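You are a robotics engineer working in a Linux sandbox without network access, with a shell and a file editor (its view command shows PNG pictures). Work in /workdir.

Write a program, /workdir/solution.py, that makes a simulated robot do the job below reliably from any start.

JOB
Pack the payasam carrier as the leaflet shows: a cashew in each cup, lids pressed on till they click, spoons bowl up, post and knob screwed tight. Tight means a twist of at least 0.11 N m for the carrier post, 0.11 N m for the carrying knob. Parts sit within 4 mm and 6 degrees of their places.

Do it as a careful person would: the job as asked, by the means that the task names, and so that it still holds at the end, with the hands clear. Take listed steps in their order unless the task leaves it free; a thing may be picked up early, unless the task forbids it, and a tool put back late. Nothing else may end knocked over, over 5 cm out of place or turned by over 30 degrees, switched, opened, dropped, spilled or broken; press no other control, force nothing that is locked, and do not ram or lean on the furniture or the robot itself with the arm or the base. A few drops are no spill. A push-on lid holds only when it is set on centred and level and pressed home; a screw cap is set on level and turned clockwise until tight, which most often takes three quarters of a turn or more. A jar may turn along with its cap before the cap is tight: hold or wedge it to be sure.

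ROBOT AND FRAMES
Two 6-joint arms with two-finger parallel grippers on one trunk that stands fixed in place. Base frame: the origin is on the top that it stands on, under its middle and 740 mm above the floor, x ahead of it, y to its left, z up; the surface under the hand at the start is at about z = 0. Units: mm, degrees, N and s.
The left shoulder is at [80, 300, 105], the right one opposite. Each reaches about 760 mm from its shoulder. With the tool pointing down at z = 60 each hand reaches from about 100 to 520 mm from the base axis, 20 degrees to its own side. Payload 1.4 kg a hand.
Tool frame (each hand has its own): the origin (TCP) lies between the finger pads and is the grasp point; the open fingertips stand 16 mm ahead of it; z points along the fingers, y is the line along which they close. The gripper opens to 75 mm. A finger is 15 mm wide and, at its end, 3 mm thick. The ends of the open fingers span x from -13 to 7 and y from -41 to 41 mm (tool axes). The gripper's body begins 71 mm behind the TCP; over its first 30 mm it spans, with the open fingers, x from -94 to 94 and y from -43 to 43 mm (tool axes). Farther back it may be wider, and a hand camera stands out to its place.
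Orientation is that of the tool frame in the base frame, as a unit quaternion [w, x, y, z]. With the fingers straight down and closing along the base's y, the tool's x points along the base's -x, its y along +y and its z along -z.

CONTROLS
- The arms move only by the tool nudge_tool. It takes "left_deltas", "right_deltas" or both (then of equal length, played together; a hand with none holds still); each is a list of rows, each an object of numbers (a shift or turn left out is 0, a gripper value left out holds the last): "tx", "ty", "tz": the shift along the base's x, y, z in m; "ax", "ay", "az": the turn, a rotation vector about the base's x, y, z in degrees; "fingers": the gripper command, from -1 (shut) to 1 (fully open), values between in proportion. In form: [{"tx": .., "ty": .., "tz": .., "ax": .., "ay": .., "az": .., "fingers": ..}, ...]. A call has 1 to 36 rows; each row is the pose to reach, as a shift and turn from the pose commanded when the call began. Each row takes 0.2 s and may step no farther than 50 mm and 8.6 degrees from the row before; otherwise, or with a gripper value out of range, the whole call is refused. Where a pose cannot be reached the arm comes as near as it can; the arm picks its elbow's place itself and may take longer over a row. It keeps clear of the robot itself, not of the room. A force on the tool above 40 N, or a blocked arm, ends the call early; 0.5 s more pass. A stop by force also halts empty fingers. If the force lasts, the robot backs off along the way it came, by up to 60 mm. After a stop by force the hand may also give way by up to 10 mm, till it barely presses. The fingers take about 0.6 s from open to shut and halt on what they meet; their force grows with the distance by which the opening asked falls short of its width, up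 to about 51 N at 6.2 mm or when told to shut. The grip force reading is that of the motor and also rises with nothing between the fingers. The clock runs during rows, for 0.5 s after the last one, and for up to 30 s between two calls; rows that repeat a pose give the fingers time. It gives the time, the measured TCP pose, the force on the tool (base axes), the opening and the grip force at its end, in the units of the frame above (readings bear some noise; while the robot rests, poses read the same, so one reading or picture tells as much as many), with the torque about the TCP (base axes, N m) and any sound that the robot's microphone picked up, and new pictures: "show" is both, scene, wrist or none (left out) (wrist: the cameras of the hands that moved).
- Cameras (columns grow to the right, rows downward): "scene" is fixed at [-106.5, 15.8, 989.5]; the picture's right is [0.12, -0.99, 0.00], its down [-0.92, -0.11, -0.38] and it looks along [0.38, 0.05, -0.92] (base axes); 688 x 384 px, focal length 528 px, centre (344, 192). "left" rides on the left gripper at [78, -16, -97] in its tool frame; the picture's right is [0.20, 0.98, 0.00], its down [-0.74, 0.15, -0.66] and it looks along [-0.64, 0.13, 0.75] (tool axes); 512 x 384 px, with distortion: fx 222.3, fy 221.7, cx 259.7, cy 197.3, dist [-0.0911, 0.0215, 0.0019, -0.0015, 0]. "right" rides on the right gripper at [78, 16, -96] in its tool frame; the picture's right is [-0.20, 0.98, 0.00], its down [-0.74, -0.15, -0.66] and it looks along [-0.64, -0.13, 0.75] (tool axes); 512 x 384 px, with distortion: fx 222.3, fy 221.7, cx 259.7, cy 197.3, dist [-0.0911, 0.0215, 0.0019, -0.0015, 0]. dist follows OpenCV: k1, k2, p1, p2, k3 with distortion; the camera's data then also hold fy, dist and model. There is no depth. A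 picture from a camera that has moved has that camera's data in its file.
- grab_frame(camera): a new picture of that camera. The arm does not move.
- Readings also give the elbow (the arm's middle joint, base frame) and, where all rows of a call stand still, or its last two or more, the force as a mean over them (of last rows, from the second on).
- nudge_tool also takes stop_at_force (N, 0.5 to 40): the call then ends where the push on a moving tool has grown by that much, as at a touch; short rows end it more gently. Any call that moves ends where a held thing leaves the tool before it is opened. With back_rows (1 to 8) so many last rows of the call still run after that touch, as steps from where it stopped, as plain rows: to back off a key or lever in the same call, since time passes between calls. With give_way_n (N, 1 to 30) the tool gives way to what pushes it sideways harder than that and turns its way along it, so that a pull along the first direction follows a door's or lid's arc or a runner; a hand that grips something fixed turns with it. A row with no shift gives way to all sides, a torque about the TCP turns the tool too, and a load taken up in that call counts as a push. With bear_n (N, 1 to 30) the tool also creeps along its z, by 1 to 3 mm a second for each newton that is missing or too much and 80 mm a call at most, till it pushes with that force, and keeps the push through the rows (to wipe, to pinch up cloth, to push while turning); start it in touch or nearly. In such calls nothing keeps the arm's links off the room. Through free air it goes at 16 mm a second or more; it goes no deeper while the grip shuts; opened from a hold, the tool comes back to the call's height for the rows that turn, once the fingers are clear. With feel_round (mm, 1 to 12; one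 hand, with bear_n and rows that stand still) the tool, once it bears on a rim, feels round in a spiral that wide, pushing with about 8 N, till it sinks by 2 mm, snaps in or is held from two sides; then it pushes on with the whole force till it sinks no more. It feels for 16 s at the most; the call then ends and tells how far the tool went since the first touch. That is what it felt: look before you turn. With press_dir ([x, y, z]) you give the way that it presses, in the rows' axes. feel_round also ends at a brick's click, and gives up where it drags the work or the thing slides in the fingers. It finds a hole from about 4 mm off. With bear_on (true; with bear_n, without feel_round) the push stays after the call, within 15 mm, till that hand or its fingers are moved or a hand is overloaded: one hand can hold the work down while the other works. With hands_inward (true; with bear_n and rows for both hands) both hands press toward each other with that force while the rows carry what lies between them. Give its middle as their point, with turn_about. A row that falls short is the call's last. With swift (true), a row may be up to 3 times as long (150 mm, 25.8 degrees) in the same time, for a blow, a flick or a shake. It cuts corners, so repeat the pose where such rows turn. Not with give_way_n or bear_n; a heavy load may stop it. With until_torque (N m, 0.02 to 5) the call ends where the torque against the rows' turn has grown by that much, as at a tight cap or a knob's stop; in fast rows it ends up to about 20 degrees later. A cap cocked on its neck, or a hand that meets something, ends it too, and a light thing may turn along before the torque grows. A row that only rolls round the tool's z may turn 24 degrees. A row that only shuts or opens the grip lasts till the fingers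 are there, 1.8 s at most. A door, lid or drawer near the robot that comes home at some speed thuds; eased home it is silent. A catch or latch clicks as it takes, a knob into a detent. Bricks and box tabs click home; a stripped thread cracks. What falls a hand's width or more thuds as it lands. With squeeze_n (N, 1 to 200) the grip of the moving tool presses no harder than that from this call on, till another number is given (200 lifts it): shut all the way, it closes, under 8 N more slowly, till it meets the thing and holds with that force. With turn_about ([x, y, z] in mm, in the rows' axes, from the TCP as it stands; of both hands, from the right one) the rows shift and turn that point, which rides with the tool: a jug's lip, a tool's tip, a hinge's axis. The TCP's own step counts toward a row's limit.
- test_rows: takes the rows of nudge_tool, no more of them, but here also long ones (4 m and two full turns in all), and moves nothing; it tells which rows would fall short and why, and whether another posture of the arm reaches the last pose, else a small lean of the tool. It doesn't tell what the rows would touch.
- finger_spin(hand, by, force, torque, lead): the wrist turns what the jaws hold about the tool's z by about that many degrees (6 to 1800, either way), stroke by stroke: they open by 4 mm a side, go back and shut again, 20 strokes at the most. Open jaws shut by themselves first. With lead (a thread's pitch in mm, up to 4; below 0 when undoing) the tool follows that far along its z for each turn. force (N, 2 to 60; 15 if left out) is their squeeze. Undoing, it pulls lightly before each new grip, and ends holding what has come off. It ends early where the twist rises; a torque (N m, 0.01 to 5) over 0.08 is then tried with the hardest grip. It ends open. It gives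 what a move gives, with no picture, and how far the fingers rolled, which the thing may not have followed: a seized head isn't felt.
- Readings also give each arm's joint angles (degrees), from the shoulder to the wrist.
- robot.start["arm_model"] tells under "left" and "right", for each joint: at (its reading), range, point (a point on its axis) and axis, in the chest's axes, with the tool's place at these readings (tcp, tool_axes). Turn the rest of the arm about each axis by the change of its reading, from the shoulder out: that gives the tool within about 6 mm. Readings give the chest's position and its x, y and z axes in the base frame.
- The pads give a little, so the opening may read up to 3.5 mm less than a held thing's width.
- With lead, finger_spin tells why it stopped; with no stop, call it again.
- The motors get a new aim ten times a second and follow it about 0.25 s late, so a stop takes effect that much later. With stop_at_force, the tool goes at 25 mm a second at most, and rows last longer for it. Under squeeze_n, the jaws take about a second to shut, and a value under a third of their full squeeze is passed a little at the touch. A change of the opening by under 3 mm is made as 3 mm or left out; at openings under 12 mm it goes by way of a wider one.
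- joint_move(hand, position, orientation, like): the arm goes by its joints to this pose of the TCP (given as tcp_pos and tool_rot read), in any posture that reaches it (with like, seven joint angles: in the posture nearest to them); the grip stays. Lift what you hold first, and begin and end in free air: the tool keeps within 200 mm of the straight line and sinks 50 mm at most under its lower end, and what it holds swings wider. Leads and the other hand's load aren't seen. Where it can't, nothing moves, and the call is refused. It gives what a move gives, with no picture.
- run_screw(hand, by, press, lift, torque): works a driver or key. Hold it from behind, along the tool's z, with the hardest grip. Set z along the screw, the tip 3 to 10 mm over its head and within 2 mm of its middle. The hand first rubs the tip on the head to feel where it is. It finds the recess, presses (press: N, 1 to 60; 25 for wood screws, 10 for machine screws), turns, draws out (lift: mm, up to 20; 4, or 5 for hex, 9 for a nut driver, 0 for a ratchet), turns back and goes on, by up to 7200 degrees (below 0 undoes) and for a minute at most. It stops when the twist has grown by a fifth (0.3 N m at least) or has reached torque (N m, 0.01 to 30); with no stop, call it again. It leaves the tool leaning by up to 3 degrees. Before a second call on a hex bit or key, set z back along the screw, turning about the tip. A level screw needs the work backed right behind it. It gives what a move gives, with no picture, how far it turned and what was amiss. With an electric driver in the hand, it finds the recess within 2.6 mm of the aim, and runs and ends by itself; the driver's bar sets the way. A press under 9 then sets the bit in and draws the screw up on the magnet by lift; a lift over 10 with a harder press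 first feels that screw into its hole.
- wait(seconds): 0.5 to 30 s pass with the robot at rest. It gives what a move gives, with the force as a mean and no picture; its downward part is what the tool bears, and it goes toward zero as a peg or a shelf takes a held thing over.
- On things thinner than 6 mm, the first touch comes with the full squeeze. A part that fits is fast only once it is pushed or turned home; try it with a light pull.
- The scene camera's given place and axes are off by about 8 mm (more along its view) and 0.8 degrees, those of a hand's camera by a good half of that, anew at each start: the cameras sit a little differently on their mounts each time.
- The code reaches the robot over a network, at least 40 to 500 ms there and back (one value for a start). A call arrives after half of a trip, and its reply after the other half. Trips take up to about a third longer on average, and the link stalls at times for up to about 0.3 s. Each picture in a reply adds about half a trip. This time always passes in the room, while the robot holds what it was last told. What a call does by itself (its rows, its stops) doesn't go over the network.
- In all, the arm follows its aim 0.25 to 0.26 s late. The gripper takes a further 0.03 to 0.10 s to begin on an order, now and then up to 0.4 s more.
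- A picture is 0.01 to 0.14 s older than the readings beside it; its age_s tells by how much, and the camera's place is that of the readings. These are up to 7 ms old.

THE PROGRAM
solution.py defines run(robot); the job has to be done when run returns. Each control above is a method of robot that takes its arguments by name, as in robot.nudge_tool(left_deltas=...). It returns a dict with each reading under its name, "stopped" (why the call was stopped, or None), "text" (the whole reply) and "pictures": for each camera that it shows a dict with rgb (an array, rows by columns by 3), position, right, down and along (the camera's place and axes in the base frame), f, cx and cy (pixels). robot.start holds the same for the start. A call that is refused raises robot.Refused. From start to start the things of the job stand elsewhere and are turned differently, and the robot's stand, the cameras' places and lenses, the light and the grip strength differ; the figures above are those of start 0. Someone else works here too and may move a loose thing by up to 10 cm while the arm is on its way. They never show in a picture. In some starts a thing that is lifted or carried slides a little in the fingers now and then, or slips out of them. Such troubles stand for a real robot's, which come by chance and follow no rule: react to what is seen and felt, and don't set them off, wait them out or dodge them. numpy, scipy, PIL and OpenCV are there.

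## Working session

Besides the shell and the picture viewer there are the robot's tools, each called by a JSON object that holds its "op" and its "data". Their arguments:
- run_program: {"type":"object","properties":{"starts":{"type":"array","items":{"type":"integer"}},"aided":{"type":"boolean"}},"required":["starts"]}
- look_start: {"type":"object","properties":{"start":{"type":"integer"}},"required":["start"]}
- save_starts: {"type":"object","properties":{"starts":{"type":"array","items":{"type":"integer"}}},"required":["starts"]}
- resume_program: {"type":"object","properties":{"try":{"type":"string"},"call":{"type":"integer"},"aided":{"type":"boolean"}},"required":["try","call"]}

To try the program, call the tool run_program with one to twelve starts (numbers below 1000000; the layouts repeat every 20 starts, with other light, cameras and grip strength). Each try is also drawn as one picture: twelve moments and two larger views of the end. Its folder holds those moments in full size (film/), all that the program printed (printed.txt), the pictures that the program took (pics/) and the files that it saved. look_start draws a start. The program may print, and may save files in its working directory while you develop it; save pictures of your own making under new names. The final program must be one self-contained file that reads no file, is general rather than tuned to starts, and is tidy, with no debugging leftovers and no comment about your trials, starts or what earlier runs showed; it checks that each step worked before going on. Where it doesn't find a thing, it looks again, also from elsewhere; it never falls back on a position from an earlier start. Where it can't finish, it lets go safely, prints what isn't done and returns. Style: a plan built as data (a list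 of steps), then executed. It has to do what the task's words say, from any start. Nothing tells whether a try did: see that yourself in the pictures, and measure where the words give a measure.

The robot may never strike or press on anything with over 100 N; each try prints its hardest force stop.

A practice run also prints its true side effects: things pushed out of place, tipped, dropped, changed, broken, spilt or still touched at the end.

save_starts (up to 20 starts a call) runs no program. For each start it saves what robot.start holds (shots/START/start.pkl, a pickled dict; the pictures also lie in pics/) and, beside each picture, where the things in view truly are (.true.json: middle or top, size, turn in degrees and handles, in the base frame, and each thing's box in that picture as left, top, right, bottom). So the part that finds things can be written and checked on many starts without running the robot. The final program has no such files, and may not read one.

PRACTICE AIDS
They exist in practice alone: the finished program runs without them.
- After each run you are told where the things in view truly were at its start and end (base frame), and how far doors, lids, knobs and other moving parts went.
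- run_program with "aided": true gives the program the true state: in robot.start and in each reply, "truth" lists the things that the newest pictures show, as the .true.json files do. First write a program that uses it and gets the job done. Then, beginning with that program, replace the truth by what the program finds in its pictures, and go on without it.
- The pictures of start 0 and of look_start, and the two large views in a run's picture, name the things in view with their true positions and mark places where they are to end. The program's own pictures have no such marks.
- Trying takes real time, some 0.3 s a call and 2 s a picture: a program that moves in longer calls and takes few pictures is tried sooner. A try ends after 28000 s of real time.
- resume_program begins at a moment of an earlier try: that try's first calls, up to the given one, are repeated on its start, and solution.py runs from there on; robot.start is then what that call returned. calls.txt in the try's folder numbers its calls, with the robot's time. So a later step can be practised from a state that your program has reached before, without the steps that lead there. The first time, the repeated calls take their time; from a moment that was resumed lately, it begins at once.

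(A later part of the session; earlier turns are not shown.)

```bash
cd /workdir && wc -l src/*.py && cat src/e_job.py
```

```text
  293 src/a_geo.py
  232 src/b_see.py
  249 src/c_arm.py
  322 src/d_room.py
  772 src/e_job.py
  102 src/z_dev.py
 1970 total


# --------------------------------------------------------------------- job

TILTS = np.arange(-30, 46, 5.)
SWEEP = ((190, -60), (200, 80), (210, 220), (210, 360), (210, 490), (300, 430), (300, 280), (300, 130))
SWEEP_VARIANTS = ((0, 0, 10), (25, 50, -25), (-20, -60, 10), (30, -20, -5))
LOOSE_KINDS = (PLATE, CUP, LID, KNOB, WASHER, POST, SPOON, CASHEW)
NUDGED = resting(5, 0.1, 3)
DITHER = ((0, 0), (0, 0), (1.5, 0), (-1.5, 0), (0, 1.5), (0, -1.5), (3, 0), (-3, 0))
PITCH, TIGHT = 1.25, 0.18
ARMS_APART, FORK = 115, 12
ATTEMPTS = 10


@dataclass
class Seat:
    """Where a part is set: its pose on a parent, and how far above that its foot meets the mouth."""
    parent: Body
    local: np.ndarray
    depth: float = 0
    play: float = 2

    def pose(self):
        return self.parent.pose() @ self.local if self.parent else self.local

    def offset(self, body):
        return apply(inv(self.pose()), body.place())

    def holds(self, body, sunk=0.):
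        """Whether a part sits here, this far below where it was set."""
        offset = apply(inv(self.pose()), body.middle()) - body.kind.shape.middle + sunk * UP
        if body.kind is CASHEW:
            return norm(offset[:2]) < 16 and abs(offset[2]) < 9
        local = inv(self.pose()) @ body.pose()
        if body.kind is SPOON:
            return norm(apply(local, BOWL * UP)[:2]) < 6.5 and abs(offset[2]) < 3
        return norm(offset[:2]) < 3.8 and abs(offset[2]) < 3 and lean(local) < 5.5


@dataclass
class Grasp:
    """A way to move a part: the arm, its tilt, its yaws on the part and at the seat, and how far off it closes."""
    cost: float
    body: Body = None
    arm: Arm = None
    tilt: float = 0
    take: float = 0
    leave: float = 0
    shift: np.ndarray = None
    opening: float = 0

    def tool(self, height=0.):
        return frame(self.shift + height * UP) @ self.body.pose() @ gripping(self.body.kind, self.take, self.tilt)


def cheapest(grasps):
    """The best of some grasps that the robot allows."""
    ranked = sorted(grasps, key=lambda grasp: grasp.cost)[:150]
    return next((grasp for grasp in ranked if grasp.arm.allows(grasp.tool(), grasp.opening)), Grasp(np.inf))


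def jaws(kind, yaw):
    """How wide the fingers open for a part; a cashew may lie close to a rim and gets less room."""
    if kind is CASHEW:
        return np.hypot(17 * np.cos(yaw * RAD), 25 * np.sin(yaw * RAD)) + 10
    return min(kind.width + 15, FULL_OPENING) + 0 * yaw


def gripping(kind, yaw, tilt):
    """The tool's pose in the frame of a part that it grips, with the fingers' lowest corner on the part."""
    axes, edge = pointing(yaw, tilt), np.clip(0.3 * tilt, -7, 0)
    height = kind.tips + np.maximum(4 * np.sin(tilt * RAD), -(8 + edge) * np.sin(tilt * RAD))
    return frame(np.multiply.outer(height, UP) - axes @ TIP - axes[..., 0] * np.expand_dims(edge, -1), axes)


def slipping(body, swing=6):
    """The doubt about a held part that may have slid or swung in the fingers."""
    shift = lever(body.local[:3, 3] - TIP + 5 * UP)
    return shift @ spread(2, 0.3, 3, 1, swing, 2) @ shift.T


def settling(body):
    """The doubt about a part that was let go and may have dropped or tipped a little."""
    if body.kind is CASHEW:
        return spread(4, 4, 2, 4, 4, 15)
    return spread(1.8, 0.6, 0.2, 2, 4, 2) if body.kind is SPOON else spread(2, 2, 2.5, 4, 4, 4)


class Job:
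    def __init__(self, robot):
        self.room = Room(robot)
        self.arms, self.packed, self.done = self.room.arms, {}, []
        self.tried, self.undo = [], None

    # ---- finding things

    def park(self, arm):
        place = np.array([210, 400 * arm.side, 180])
        if norm(arm.place() - place) > 30:
            self.room.travel(arm, frame(place, pointing(20 * arm.side, 12)), pace=40)

    def call(self, arm):
        """Makes room for this arm."""
        self.park(self.room.other(arm))

    def nearest(self, place):
        return min(self.arms, key=lambda arm: norm(place - arm.chain.points[0]))

    def inspect(self, arm, place, back, height, yaw, tilt=15, doubts=None):
        """Looks at a place from above, turned by yaw from the arm's own heading."""
        yaw += arm.heading(place)
        return self.room.view(arm, place * [1, 1, 0] + spin(yaw) @ (-back, 0, height), yaw, tilt, doubts)

    def find_carrier(self, arm):
        room = self.room
        middle = room.carrier.place()[1] if room.carrier else 0
        for y, z in ((60, 190), (-60, 190), (160, 190), (0, 210), (-130, 180), (250, 190)):
            shot = room.view(arm, (190, middle + y * arm.side, z), -20 * arm.side, 10)
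            if room.sees_carrier(shot) or room.catch_carrier(shot):
                return
        raise Trouble('the carrier was not found')

    def calibrate(self, arm):
        """Has a camera see the carrier from several sides."""
        room, seen = self.room, 0
        self.call(arm)
        self.find_carrier(arm)
        for back, height, yaw, tilt in ((60, 190, 0, 15), (15, 140, 45, 25), (15, 140, -45, 25)) * 3:
            shot = self.inspect(arm, room.carrier.place(), back, height, yaw, tilt)
            seen = seen + 1 if shot.shows(room.carrier) else int(room.catch_carrier(shot))
            if seen == 3:
                return
        raise Trouble(f'the {arm.name} camera cannot follow the carrier')

    def sweep(self, arm, ahead, aside, tilt):
        """Pictures of this arm's half of the table."""
        self.call(arm)
        return [self.room.view(arm, (x + ahead, (y + aside) * arm.side, 175), -25 * arm.side * (y < 100), tilt)
                for x, y in SWEEP]

    def notice(self, shots):
        """Adds the things that are still missing and that these shots show."""
        room = self.room
        for kind in LOOSE_KINDS:
            missing = kind.count - len(room.all(kind))
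            if not missing:
                continue
            cov = spread(4, 3, 0.5, 2, 3, 1) if kind is SPOON else resting(3.5, 0.2, 15 * (kind is CASHEW))
            found = [(score, room.backing(kind, pose, cov, shots), pose)
                     for score, pose in room.search(kind, shots, missing + 1) if score > 0.09]
            for score, support, pose in sorted(found, key=lambda f: -f[0] * f[1])[:missing]:
                if support > kind.clear and score * support > 0.04:
                    room.add(kind, pose, cov)
                    say('NOTICED', kind.name, pose[:3, 3].round(), round(score, 2), round(support, 2))
                    if kind is SPOON and all(norm(b.place() - pose[:3, 3]) > 20 for b in room.all(STAND)):
                        room.add(STAND, frame(pose[:3, 3] - (3, 0, 0)), resting(3))

    def survey(self):
        room, shots = self.room, []
        for arm in self.arms:
            seen = 0
            for yaw, opening in ((25, 75), (25, 50), (10, 62), (40, 75), (0, 55), (30, 65)):
                if seen < 3:
                    room.travel(arm, frame((270, 260 * arm.side, 230), pointing(-yaw * arm.side, 45)), opening, 40)
                    arm.grip(opening)
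                    seen += room.see_fingers(arm)
            self.park(arm)
        for arm in self.arms:
            self.calibrate(arm)
            shots += self.sweep(arm, *SWEEP_VARIANTS[0])
        room.find_trays(shots)
        self.notice(shots)
        self.hunt(lambda: [k for k in LOOSE_KINDS if k is not CASHEW and len(room.all(k)) < k.count], 2)
        far = np.median([b.place()[0] for b in room.all(SPOON)] or room.carrier.place()[0] + 100)
        room.leaflet = np.array([far + 45, room.carrier.place()[1], 0])

    def hunt(self, wanted, rounds):
        """Sweeps the table from other viewpoints for as long as some kinds are wanted."""
        for variant in (SWEEP_VARIANTS[1:] + SWEEP_VARIANTS[:1])[:rounds]:
            for arm in self.arms[::1 if {CUP, CASHEW} & set(wanted()) else -1]:
                if wanted():
                    self.notice(self.sweep(arm, *variant))

    def loose(self, kind):
        return [body for body in self.room.all(kind) if body not in self.packed.values()]

    def seek(self, place):
        """Looks round a place from three sides for whatever is missing."""
        arm = self.nearest(place)
        self.call(arm)
        far = norm((place - arm.chain.points[0])[:2]) > 230
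        self.notice([self.inspect(arm, place, 50 if far else -50, 175, yaw, 10 if far else -20) for yaw in (-40, 0, 40)])

    def keep_carrier(self):
        """Finds the carrier again if it is no longer seen where it was."""
        if self.room.carrier.misses > 1:
            arm = self.nearest(self.room.carrier.place())
            self.call(arm)
            self.find_carrier(arm)

    def take_stock(self, kind):
        """Forgets what is no longer seen, and searches until a loose thing of this kind is known."""
        room = self.room
        self.keep_carrier()
        for body in [b for k in LOOSE_KINDS if k is kind or k is not SPOON for b in self.loose(k) if b.misses > 2]:
            say('LOST', body.kind.name, body.place().round())
            room.bodies.remove(body)
            self.seek(body.place())
        self.hunt(lambda: [] if self.loose(kind) else [kind], 4)
        if not self.loose(kind):
            raise Trouble(f'no {kind.name} was found')

    # ---- choosing grasps

    def costs(self, arm, body, pose, yaws, rise, opening=None, inside=None):
        """What it costs to have the open hand round a part at this pose, for each yaw and tilt."""
        room = self.room
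        yaw, tilt = (grid.ravel() for grid in np.meshgrid(yaws, TILTS, indexing='ij'))
        tools = pose @ gripping(body.kind, yaw, tilt)
        margin = arm.postures(np.array([tools, raised(tools, rise)]))[1].reshape(2, -1).min(0)
        fits = margin > 2
        cost, tools = np.full(len(tools), np.inf), tools[fits]
        if fits.any():
            cloud = hand_cloud(arm, opening or jaws(body.kind, yaw[fits]) - 1)
            clear = room.clearance(tools, cloud, [body, inside])
            if body.kind is CASHEW and not opening:
                clear = np.minimum(clear, room.clearance(tools, hand_cloud(arm, 17), [body]))
            cramped = np.max([keep - norm((apply(tools, cloud) - each.chain.points[0])[..., :2], axis=2).min(1)
                              for each, keep in ((arm, 85), (room.other(arm), 140))], 0)
            aside = wrapped(bearing(tools[:, :3, 1]) - 90 - arm.heading(pose[:3, 3]))
            cost[fits] = (np.maximum(9 - margin[fits], 0) ** 2 / 8 + np.maximum(8 - clear, 0) ** 2 / 4
                          + np.maximum(cramped / 10, 0) ** 2 + (aside / 60) ** 2
                          + np.where((clear < 0) | (cramped > 42), np.inf, 0))
        return cost.reshape(len(yaws), -1)

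    def grasps(self, body, start, seat):
        """The ways for either arm to move a part from a pose to a seat; those like one that failed cost more."""
        kind, found, around = body.kind, [], np.arange(0, 360, 10.)
        takes = np.array(kind.sides, float) if kind.sides else around
        leaves, headings = takes if kind is SPOON else around, takes + bearing(start[:3, 0])
        gap, away = self.room.nearest_rim(start[:3, 3])
        for arm in self.arms:
            leaving = self.costs(arm, body, seat.pose(), leaves, seat.depth + 10, kind.width + 10,
                                 seat.parent if kind is CASHEW else None)
            liking = ((TILTS - 12) / 13) ** 2 + 2 * body.misses + sum(
                1 + 5 * np.exp(-(wrapped(headings[:, None] - heading) / 30) ** 2 - ((TILTS - grasp.tilt) / 20) ** 2)
                for grasp, place, heading in self.tried if grasp.arm is arm and norm(place - start[:3, 3]) < 25)
            for shift in np.outer((0, 3, 6) if kind is CASHEW and gap < 35 else [0], away):
                along, across, _ = np.transpose(shift @ spin(headings))[..., None]
                cost = self.costs(arm, body, frame(shift) @ start, takes, 42 if kind is SPOON else 15)
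                cost += liking + leaving.min(0) + np.where(abs(across) < 4, (along / 3) ** 2 + (across / 2) ** 2, np.inf)
                cost += (kind is CASHEW) * np.sin(takes[:, None] * RAD) ** 2 * (1 + abs(along))
                found += [Grasp(cost[i, k], body, arm, TILTS[k], takes[i], leaves[leaving[:, k].argmin()],
                                shift, jaws(kind, takes[i])) for i, k in np.argwhere(cost < np.inf)]
        return found

    def clear_spot(self, body):
        """The seat on the table, between the arms, that has most room round it."""
        room = self.room
        spots = np.array([(x, y, 0.) for x in range(150, 261, 20) for y in range(-100, 101, 20)])
        x, y, _, radius = room.obstacles([body]).T
        room_left = (np.hypot(spots[:, :1] - x, spots[:, 1:2] - y) - radius).min(1) - body.kind.shape.radius
        spot = spots[np.argmax(np.minimum(room_left, 40) - 0.05 * norm(spots - (200, 0, 0), axis=1))]
        return Seat(None, frame(spot + room.floor(spot) * UP))

    def spare_seat(self, body):
        """Where a part can be left for a while: a spoon in a free tube, anything else on the table."""
        if body.kind is not SPOON:
            return self.clear_spot(body)
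        seats = [self.seat(step) for step in PLAN if step.kind is SPOON and step not in self.packed]
        return min(seats, key=lambda seat: seat.pose()[1, 3])

    def route(self, kind, seat):
        """How to move a loose part, and where to: its seat, or a stop where it is taken anew."""
        bodies = self.loose(kind)
        bodies = [body for body in bodies if self.room.aboard(body)] or bodies
        direct = cheapest(grasp for body in bodies for grasp in self.grasps(body, body.pose(), seat))
        routes = [(direct.cost, direct, seat)]
        for body in bodies if direct.cost > 7 else ():
            stop = self.spare_seat(body)
            if norm(stop.offset(body)) > 15:
                first = cheapest(self.grasps(body, body.pose(), stop))
                onward = min((grasp.cost for grasp in self.grasps(body, stop.pose(), seat)), default=np.inf)
                routes.append((first.cost + onward + 5, first, stop))
        return min(routes, key=lambda route: route[0])

    # ---- taking and leaving

    def take(self, grasp):
        room, arm, body, kind, aim = self.room, grasp.arm, grasp.body, grasp.body.kind, grasp.tool
        above = kind.shape.height - kind.tips
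        close = min(above, 25) + 6

        def check():
            before = bearing(body.pose()[:3, 0])
            if not room.look(arm, {body: resting(5, 0.1, 45) if kind is CASHEW else NUDGED}).shows(body):
                body.misses += 3
                raise Trouble(f'the {kind.name} is not where it was')
            if not kind.sides:
                grasp.take += before - bearing(body.pose()[:3, 0])

        self.call(arm)
        for each in self.arms:
< truncated lines 313-470 >
....round(1), round(lean(body.pose()), 1), arm.force)
            self.watch(arm, helper)
            say('  seen', seat.offset(body).round(1), round(lean(body.pose()), 1))
            if body.kind is SPOON:
                if seat.offset(body)[2] < mouth - 3.5 and norm(seat.offset(body)[:2]) < 7:
                    self.prop(grasp, seat)
                    return helper
                continue
            for push in (3, 6):
                if 1.2 < seat.offset(body)[2] < mouth - 2.5 and lean(body.pose()) < 6:
                    self.lower(grasp, seat, -push, pace=4)
                    self.watch(arm, helper)
                    say('  second', seat.offset(body).round(1), round(lean(body.pose()), 1), arm.force)
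            if seat.holds(body):
                return helper
        raise Trouble(f'the {body.kind.name} does not go in')

    def set_down(self, grasp, seat):
        """Stands the held part on the table."""
        arm = grasp.arm
        self.room.travel(arm, self.carrying(grasp, seat, 25), pace=25)
        self.watch(arm)
        arm.drive(arm.reaching(self.carrying(grasp, seat, 12)), 8)
        arm.settle(self.carrying(grasp, seat, 9), 2, arm.held.local[:3, 3])
        self.lower(grasp, seat, -2)

    def bring(self, grasp, seat):
        """Puts the held part on a seat and returns a shot of it there."""
        body = grasp.arm.held
        helper = self.insert(grasp, seat) if seat.parent else self.set_down(grasp, seat)
        shot = self.let_go(grasp.arm, seat)
        if helper and body.kind is SPOON:
            self.room.look(helper, {body: settling(body)})
        return shot

    def prop(self, grasp, seat):
        """Stands a spoon flat against that wall of its tube which its bowl weighs to, so that it stays upright."""
        arm, body, goal = grasp.arm, grasp.arm.held, seat.pose()
        bowl = apply(body.local, BOWL * UP)

        def foot_first(height):
            pose = self.carrying(grasp, seat, height, (TUBE_PLAY + 2.5, 0))
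            return twisted(pose, np.r_[0, 0, 0, -1.7 * goal[:3, 1]], apply(pose, body.local[:3, 3]))

        self.lower(grasp, seat, 18, pace=4)
        arm.drive(arm.reaching(np.array([foot_first(12), foot_first(5)])), 3)
        arm.settle(foot_first(4), 1.2, bowl)
        say('  slid', seat.offset(body).round(1), round(lean(body.pose()), 1), arm.force)
        for height in (0.5, -2.5):
            arm.drive(arm.reaching(foot_first(height)), 3, pressing=True)
        say('  down', seat.offset(body).round(1), (apply(inv(seat.pose()), apply(arm.pose(), bowl))).round(1), arm.force)
        gap = apply(goal, (TUBE_PLAY + 2.5, 0, 0)) - apply(arm.pose(), bowl)
        arm.settle(frame(gap * [1, 1, 0]) @ arm.pose(), 0.6, bowl)
        say('  canted', seat.offset(body).round(1), (apply(inv(seat.pose()), apply(arm.pose(), bowl))).round(1), arm.force)
        if seat.offset(body)[2] > 15:
            raise Trouble('the spoon sticks in its tube')

    def let_go(self, arm, seat):
        body, arm.held = arm.held, None
        arm.drive(arm.joints)
        pose = body.pose()
        arm.grip(min(body.kind.width + (16 if body.kind is SPOON else 10), FULL_OPENING))
        place = apply(seat.pose(), (TUBE_PLAY, 0, 0) if body.kind is SPOON else seat.offset(body) / 2)
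        body.attach(seat.parent, frame(place, righting(pose[:3, 2]) @ pose[:3, :3]), settling(body) / 4)
        return self.withdraw(arm, body)

    def withdraw(self, arm, body):
        arm.rise(body.kind.shape.height - body.kind.tips + 15)
        return self.room.look(arm, {body: settling(body)})

    def confirm(self, arm, shot, body, seat, sunk=0.):
        """Raises if a part is seen to be out of its seat, or missed there; in doubt it is looked at from other sides."""
        for yaw in (30, -30, 0, None):
            say('  placed', seat.offset(body).round(1), apply(inv(seat.pose()) @ body.pose(), BOWL * UP)[:2].round(1) if body.kind is SPOON else '', round(lean(body.pose()), 1), shot.fits.get(body) and round(shot.fits[body].support, 2))
            if shot.shows(body) and seat.holds(body, sunk):
                return
            if yaw is not None:
                self.call(arm)
                shot = self.inspect(arm, body.place(), 25, max(150, body.middle()[2] + 70), yaw, 5, {body: settling(body)})
        if body.kind is not CASHEW and (body.misses > 2 or not seat.holds(body, sunk)):
            raise Trouble(f'the {body.kind.name} does not sit right')

    def home(self, body):
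        """The seat that a loose part can be put back on."""
        if body.kind not in (SPOON, CASHEW) and not self.room.aboard(body):
            return Seat(None, frame(body.place(), spin(bearing(body.pose()[:3, 0]))))

    def set_aside(self, grasp, home):
        """Frees the hand of a part that could not be placed."""
        arm, body = grasp.arm, grasp.arm.held
        self.call(arm)
        seat = home or self.spare_seat(body)
        yaw = grasp.take if home or body.kind is SPOON else arm.heading(seat.pose()[:3, 3])
        self.bring(Grasp(0, body, arm, grasp.tilt, yaw, yaw), seat)

    def move(self, kind, seat):
        """Brings a loose part to a seat, handing it over on the way if that is easier."""
        for _ in range(4):
            self.take_stock(kind)
            cost, grasp, stop = self.route(kind, seat)
            if kind is CASHEW and cost > 20 and self.shove(grasp.body or self.loose(kind)[0]):
                continue
            if cost == np.inf:
                raise Trouble(f'no arm can bring a {kind.name} there')
            body = grasp.body
            say('ROUTE', kind.name, body.place().round(), stop.pose()[:3, 3].round(), round(grasp.cost, 1), grasp.arm.name, grasp.tilt, round(wrapped(grasp.take + bearing(body.pose()[:3, 0]))), grasp.leave, grasp.shift.round(), 'direct' if stop is seat else 'relay')
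            self.undo = grasp, self.home(body)
            self.take(grasp)
            say('  width', grasp.arm.width)
            shot = self.bring(grasp, stop)
            if stop is seat:
                self.confirm(grasp.arm, shot, body, seat)
                return body
        raise Trouble(f'the {kind.name} did not get to its seat')

    def recover(self):
        """After a mishap, sets down what is still held and gets both hands free."""
        for arm in self.arms:
            body = arm.held
            if body:
                arm.grip(0)
            if self.holding(arm):
                arm.rise(15)
                self.set_aside(*self.undo)
                continue
            if body:
                arm.held = None
                body.attach(None, frame(body.place() * [1, 1, 0]), NUDGED)
                body.misses = 3
            arm.grip(min(arm.width + 12, FULL_OPENING))
            arm.rise(np.clip(150 - arm.place()[2], 0, 45))

    # ---- fastening

    def best_swing(self, body):
        """The arm, tilt and yaws that give the widest stroke round a part."""
        found = []
        for arm in self.arms:
            yaws = arm.heading(body.place()) + np.arange(100, -101, -5.)
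            costs = self.costs(arm, body, frame(body.place()), yaws, 5)
            costs -= ((yaws - yaws[20]) / 60)[:, None] ** 2
            for tilt, cost in zip(TILTS, costs.T):
                blocked = np.r_[-1, np.flatnonzero(cost > 2), len(yaws)]
                k = np.diff(blocked).argmax()
                span = yaws[blocked[k] + 1:blocked[k + 1]][:35]
                found.append((len(span) - abs(tilt - 3) / 5, arm, tilt, span))
        return max(found, key=lambda swing: swing[0])[1:]

    def stroke(self, arm, body, yaws, around):
        """Grips a part and turns it through these yaws; returns how far it got and whether it resisted."""
        room, kind = self.room, body.kind
        arm.drive(arm.reaching(around(np.linspace(self.yaw(arm, yaws), yaws[0], len(yaws)))), 12)
        room.look(arm)
        arm.settle(around(yaws[0]), 1.6, TIP)
        self.shut(arm, body)
        turns = (yaws[1:] - yaws[0])[:, None] * [0, 0, PITCH / 360, 0, 0, 1]
        path = arm.reaching(np.array([twisted(arm.pose(), twist, body.place()) for twist in turns]))
        limit = dict(bear_n=6, press_dir=[0, 0, -1], until_torque=TIGHT) if yaws[1] < yaws[0] else {}
        resisted = 'torque' in (arm.drive(path, **limit)['stopped'] or '')
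        turned = yaws[0] - self.yaw(arm, yaws)
        arm.grip(kind.width + 14)
        body.local[2, 3] -= turned / 360 * PITCH
        room.belief.loosen(body, spread(0.1, 0.1, 0.4, 0.1, 0.1, 0))
        room.belief.loosen(room.carrier, resting(0.6, 0, 0.5))
        room.look(arm, {room.carrier: resting(3, 0.1, 15)})
        return turned, resisted

    def yaw(self, arm, near):
        return wrapped(bearing(arm.pose()[:3, 1]) - 90 - np.mean(near)) + np.mean(near)

    def screw(self, body, seat, sink):
        """Turns a part clockwise, stroke by stroke, until it is down and resists."""
        room, kind = self.room, body.kind
        arm, tilt, yaws = self.best_swing(body)
        say('SWING', arm.name, tilt, round(yaws[0]), round(yaws[-1]))

        def around(yaw):
            return frame(body.place()) @ gripping(kind, yaw, tilt + 0 * yaw)

        self.call(arm)
        room.travel(arm, raised(around(yaws[0]), kind.shape.height - kind.tips + 15), kind.width + 16)
        if not room.sees_carrier(room.look(arm, {room.carrier: NUDGED})):
            room.carrier.misses += 2
            raise Trouble('the carrier is not where it was')
        arm.drive(arm.reaching(raised(around(yaws[0]), np.array([20, 10, 2]))), 8)
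        total, stops = 0, 0
        while stops < 2 and total < sink / PITCH * 360 + 900:
            turned, resisted = self.stroke(arm, body, yaws, around)
            total, stops = total + max(turned, 20), stops + 1 if resisted else 0
            say('  stroke', round(turned), resisted, seat.offset(body).round(2), round(lean(body.pose()), 1), arm.torque, room.carrier.place().round(1), round(bearing(room.carrier.pose()[:3, 0]), 1))
        if seat.offset(body)[2] > 2.5 - sink:
            for _ in range(int(min(total, 900) / np.ptp(yaws)) + 1):
                self.stroke(arm, body, yaws[::-1], around)
            self.withdraw(arm, body)
            raise Misfit(f'the {kind.name} does not run down its thread')
        self.confirm(arm, self.withdraw(arm, body), body, seat, sink)

    def press(self, body, seat, sink):
        """Presses a lid home with the shut fingertips, harder and harder until it clicks."""
        room, arm = self.room, self.nearest(body.place())
        top = apply(body.pose(), (0, 0, body.kind.shape.height))
        axes = np.array([pointing(arm.heading(top) + yaw, tilt)
                         for tilt in TILTS[TILTS >= 0] for yaw in (0, 20, -20, 40, -40)])
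        poses = frame(top - axes @ TIP, axes)
        clear = room.clearance(poses, hand_cloud(arm, 0), [body, seat.parent])
        pose = poses[np.argmax((arm.postures(raised(poses, 15))[1] > 6) & (clear > 8))]

        def aim(height):
            return frame(apply(body.pose(), (body.kind.shape.height + height) * UP) - top) @ pose

        self.call(arm)
        room.travel(arm, aim(25), 30)
        if not room.sees_carrier(room.look(arm, {room.carrier: NUDGED})):
            room.carrier.misses += 2
            raise Trouble('the carrier is not where it was')
        arm.drive(arm.reaching(aim(6)), 8, 0)
        arm.grip(0, squeeze_n=25)
        arm.settle(aim(3), 1.2, TIP)
        for force in (12, 18, 24, 30, 30):
            arm.command([arm.joints + arm.lag] * 12, bear_n=force, press_dir=[0, 0, -1])
            say('  press', force, (apply(arm.pose(), TIP) - top).round(1), arm.force)
            if arm.clicked:
                break
        arm.rise(25)
        arm.grip(FULL_OPENING)
        if not arm.clicked:
            room.look(arm, {body: settling(body)})
            raise Misfit('the lid does not click')
        body.attach(seat.parent, raised(seat.pose(), -sink), spread(*[0.3] * 6))

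    # ---- steps

    def seat(self, step):
        parent = self.packed[step.on] if step.on else self.room.carrier
        return Seat(parent, frame(step.at), step.depth, step.play)

    def do(self, step):
        seat = self.seat(step)
        if step not in self.packed:
            self.packed[step] = self.move(step.kind, seat)
        if step.fasten:
            self.keep_carrier()
            step.fasten(self, self.packed[step], seat, step.sink)
        self.done.append(step)

    def attempt(self, step):
        """Does a step, beginning it anew after each mishap; returns whether it got done."""
        self.tried = []
        for mishaps in range(ATTEMPTS):
            try:
                if mishaps:
                    self.recover()
                self.do(step)
                return True
            except (Trouble, self.room.robot.Refused) as trouble:
                say('TROUBLE', trouble)
                print(f'{step.text}: {trouble}')
                if isinstance(trouble, Misfit):
                    self.packed.pop(step, None)
        return False

    def leave(self):
        """Lets go safely and takes both hands away."""
        for tidy in (self.recover, self.recover, *(lambda arm=arm: self.park(arm) for arm in self.arms)):
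            try:
                tidy()
            except (Trouble, self.room.robot.Refused) as trouble:
                print(trouble)


@dataclass(frozen=True)
class Step:
    """One part to pack: where it is set, on the carrier or on an earlier step's part, and what then fastens it."""
    text: str
    kind: Kind
    at: tuple
    depth: float
    play: float = 0.6
    on: 'Step' = None
    fasten: object = None
    sink: float = 0


THE_POST = Step('post screwed on the stud', POST, (0, 0, DECK + 5.4), 5.6, fasten=Job.screw, sink=4.8)
THE_CUPS = [Step(f'cup {n} in its ring', CUP, (*ring, DECK + 1), RING_TOP - DECK - 1, 1.0)
            for n, ring in enumerate(RINGS, 1)]
PLAN = [
    THE_POST,
    *THE_CUPS,
    *(Step(f'cashew in cup {n}', CASHEW, (0, 0, 44), 0, 2.5, cup) for n, cup in enumerate(THE_CUPS, 1)),
    *(Step(f'lid pressed on cup {n}', LID, (0, 0, 46.8), 7.8, 0.7, cup, Job.press, 1.2)
      for n, cup in enumerate(THE_CUPS, 1)),
    Step('keeper plate on the post', PLATE, (0, 0, 60.2), 31.8, on=THE_POST),
    Step('washer on the post', WASHER, (0, 0, 71.8), 20.2, on=THE_POST),
    Step('knob screwed on the post', KNOB, (0, 0, 86.8), 5.4, on=THE_POST, fasten=Job.screw, sink=6.6),
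    *(Step(f'spoon in tube {n}', SPOON, (*tube, DECK + 0.5), TUBE_TOP - DECK, 0.8) for n, tube in enumerate(TUBES, 1)),
]


def run(robot):
    job = Job(robot)
    try:
        job.survey()
        for step in PLAN:
            if not job.attempt(step):
                break
    except (Trouble, robot.Refused) as trouble:
        print(trouble)
    job.leave()
    missing = [step.text for step in PLAN if step not in job.done]
    print('Not done: ' + '; '.join(missing) if missing else 'The carrier is packed.')
```

```bash
cd /workdir && sed -n 310,475p src/e_job.py
```

```text
            raise Trouble(f'there is no room for the fingers at the {kind.name}')
        arm.drive(arm.reaching(aim(close)), 12, jaws(kind, grasp.take))
        arm.settle(aim(close), 1.5, TIP)
        check()
        if grasp.shift.any():
            arm.settle(aim(close), 0.7, TIP)
            arm.drive(arm.reaching(aim(-1)), 4)
        else:
            arm.drive(arm.reaching(aim(2)), 8)
            arm.settle(aim(), 1.0, TIP)
            room.look(arm)
            arm.settle(aim(), 1.2, TIP)
        self.pinch(arm, body)
        arm.drive(arm.reaching(raised(arm.pose(), np.array([14, 28, 42] if kind is SPOON else [15]))), 8)
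        self.watch(arm)

    def shove(self, body):
        """Pushes a hemmed-in cashew along the rim, with the fingers as a fork; returns whether there was a way."""
        room, arm, start, found = self.room, self.nearest(body.place()), body.pose(), []
        for way in np.outer((1, -1), np.cross(UP, room.nearest_rim(body.place())[1])):
            yaws = bearing(way) - bearing(start[:3, 0]) + np.add.outer((0, 180), (-10, 0, 10)).ravel()
            cost = sum(self.costs(arm, body, frame(run * way) @ start, yaws, 15, FORK) for run in (-22, 15, 50))
            found += [Grasp(cost[i, k] + (TILTS[k] / 13) ** 2, body, arm, TILTS[k], yaws[i], 0, -22 * way, FORK)
                      for i, k in np.argwhere(cost < np.inf) if way @ unit(body.place() - arm.chain.points[0]) > -0.3]
        grasp = cheapest(found)
        if grasp.cost == np.inf:
            return False
        say('SHOVE', body.place().round(), round(grasp.cost, 1), grasp.tilt, round(wrapped(grasp.take + bearing(body.pose()[:3, 0]))), grasp.shift.round())
        self.call(arm)
        room.travel(arm, grasp.tool(30), FORK)
        room.look(arm)
        arm.settle(grasp.tool(14), 1.2, TIP)
        arm.drive(arm.reaching(frame(np.outer(np.linspace(0, -3.3, 6), grasp.shift)) @ grasp.tool(0.5)), 5)
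        arm.rise(45)
        body.attach(None, frame(-3 * grasp.shift) @ start, NUDGED)
        body.misses = 3
        return True

    def shut(self, arm, body):
        kind = body.kind
        arm.grip(0, squeeze_n=kind.squeeze)
        arm.grip(0)
        if not kind.width - kind.give < arm.width < kind.width + 4:
            self.room.belief.loosen(body, resting(2, 0.1, 5))
            body.misses += 3 * (kind is CASHEW)
            raise Trouble(f'the fingers closed to {arm.width} mm on the {kind.name}')

    def pinch(self, arm, body):
        """Shuts the fingers on a part, which they centre between their pads."""
        kind = body.kind
        self.shut(arm, body)
        local = inv(arm.pose()) @ body.pose()
        pinch = apply(local, (kind.tips + 5) * UP)
        local = twisted(local, np.array([0, -pinch[1], 0, 0, 0, 0]), pinch)
        axis = local[:3, 2]
        local = twisted(local, np.r_[0, 0, 0, np.cross(axis, unit(axis * [1, 0, 1])) / RAD], pinch * [1, 0, 1])
        shift = lever(local[:3, 3] - pinch)
        cov = shift @ spread(0.8, 0.3, 0.8, 0.6, 1.5, 1) @ shift.T
        if kind is CASHEW:
            cov += spread(1, 1, 1, 6, 6, 6)
        body.attach(arm, arm.pose() @ local, cov)
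        arm.held = body

    def holding(self, arm):
        return arm.held and arm.width > arm.held.kind.width - arm.held.kind.give - 2

    def watch(self, arm, helper=None, doubts=None):
        """Checks that the part is still in the fingers and how it sits there, from two sides if there is a helper."""
        room, body = self.room, arm.held
        if not self.holding(arm):
            raise Trouble(f'the {body.kind.name} slipped out of the fingers')
        room.belief.loosen(body, slipping(body) * (0.15 if helper else 0.01))
        shot = room.look(arm, {} if helper and body.kind is SPOON else
                         {body: slipping(body, 25 if body.kind is WASHER else 6), **(doubts or {})})
        return room.look(helper, {body: slipping(body)}) if helper else shot

    def bring_helper(self, grasp, seat):
        """Sets the idle hand where its camera sees the seat from the side; None if there is no such place."""
        room, arm, helper = self.room, grasp.arm, self.room.other(grasp.arm)
        target, heading = seat.pose()[:3, 3], helper.heading(seat.pose()[:3, 3])
        work = np.array([self.carrying(grasp, seat, height) for height in np.linspace(0, seat.depth + 70, 4)])
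        busy, cloud = np.vstack(arm.chain.bones(arm.reaching(work))), hand_cloud(helper, FULL_OPENING)
        poses = np.array([frame(target * [1, 1, 0] + spin(heading + yaw) @ (-back, 0, 0) + height * UP,
                                pointing(heading + yaw, tilt))
                          for back in (95, 115, 135, 160, 190) for height in (125, 150)
                          for tilt in (45, 35, 25, 15, 0) for yaw in (0, 20, -20, 40, -40)])
        joints, margin = helper.postures(poses)
        fits = (margin > 5) & (norm((poses[:, :3, 3] - helper.chain.points[0])[:, :2], axis=1) > 110)
        for pose, bones in zip(poses[fits], helper.chain.bones(joints[fits])):
            if cdist(bones, busy).min() < ARMS_APART or room.clearance(pose, cloud)[0] < 18:
                continue
            path = room.course(helper, pose, FULL_OPENING)
            passed = np.vstack(np.linspace([helper.joints, *path[:-1]], path, 6))
            if cdist(np.vstack(helper.chain.bones(passed)), busy).min() > ARMS_APART - 15:
                helper.drive(path, 35, FULL_OPENING)
                say('  helper', np.flatnonzero((poses == pose).all((1, 2))), round(cdist(bones, busy).min()))
                return helper

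    def carrying(self, grasp, seat, height, aside=(0, 0)):
        """The tool's pose that has the held part upright, this far above its seat, and the fingers off the table."""
        body, goal = grasp.arm.held, seat.pose()
        axes = spin(bearing(goal[:3, 0])) @ pointing(grasp.leave, grasp.tilt)
        place = apply(goal, spin(grasp.leave) @ (*aside, height))
        if body.kind is not CASHEW:
            axes = righting(axes @ body.local[:3, 2], 20) @ axes
        pose = frame(place - axes @ body.local[:3, 3], axes)
        return raised(pose, max(self.room.floor(place) + height - apply(pose, TIP)[2], 0))

    def lower(self, grasp, seat, height, aside=(0, 0), pace=3):
        grasp.arm.drive(grasp.arm.reaching(self.carrying(grasp, seat, height, aside)), pace, pressing=True)

    def stir(self, grasp, seat, height):
        """Circles under light pressure, to let the part find its mouth."""
        ways = [(r * c, r * s) for r, c, s in zip((1.5, 2, 2, 2, 2, 2, 2, 0), *arc(0, 420, 8))]
        grasp.arm.drive(grasp.arm.reaching(np.array([self.carrying(grasp, seat, height, way) for way in ways])),
                        1.5, pressing=True)

    def hover(self, grasp, seat):
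        """Carries the held part to above its seat, and makes sure that the carrier is still there."""
        room, arm = self.room, grasp.arm
        for _ in range(3):
            height = max(seat.depth + 18, TUBE_TOP + 12 - seat.pose()[2, 3])
            room.travel(arm, self.carrying(grasp, seat, height), pace=25)
            if room.sees_carrier(self.watch(arm, doubts={room.carrier: NUDGED})):
                return
            say('  CARRIER?')
            self.find_carrier(arm)
        raise Trouble('the carrier cannot be made out')

    def insert(self, grasp, seat):
        """Lines the held part up over its seat and lets it down, until it goes in; returns the helper, if any."""
        arm, mouth = grasp.arm, seat.depth
        body = arm.held
        self.hover(grasp, seat)
        helper = self.bring_helper(grasp, seat) if seat.play < 2 else None
        self.watch(arm, helper)
        start = body.local
        for aside in DITHER:
            slid = between(start, body.local)
            if body.kind not in (SPOON, CASHEW) and (abs(slid[4]) > 20 or slid[2] < -7):
                raise Trouble(f'the {body.kind.name} has shifted in the fingers')
            arm.drive(arm.reaching(self.carrying(grasp, seat, mouth + 8, aside)), 8)
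            if arm.hindered:
                helper = self.call(arm)
            arm.settle(self.carrying(grasp, seat, mouth + 4, aside), 1.8, body.local[:3, 3])
            self.watch(arm, helper)
            arm.settle(self.carrying(grasp, seat, mouth + 3, aside), seat.play, body.local[:3, 3])
            probe = max(mouth - 8, -3) if body.kind is not CASHEW else 0
            self.lower(grasp, seat, probe, aside)
            say('  first', seat.offset(body).round(1), round(lean(body.pose()), 1), arm.force)
            if mouth and seat.offset(body)[2] > max(mouth - 3, 3) and body.kind is not SPOON:
                self.stir(grasp, seat, probe)
                say('  stirred', seat.offset(body).round(1), round(lean(body.pose()), 1), arm.force)
            self.watch(arm, helper)
            say('  seen', seat.offset(body).round(1), round(lean(body.pose()), 1))
            if body.kind is SPOON:
                if seat.offset(body)[2] < mouth - 3.5 and norm(seat.offset(body)[:2]) < 7:
                    self.prop(grasp, seat)
                    return helper
                continue
            for push in (3, 6):
                if 1.2 < seat.offset(body)[2] < mouth - 2.5 and lean(body.pose()) < 6:
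                    self.lower(grasp, seat, -push, pace=4)
                    self.watch(arm, helper)
                    say('  second', seat.offset(body).round(1), round(lean(body.pose()), 1), arm.force)
            if seat.holds(body):
```

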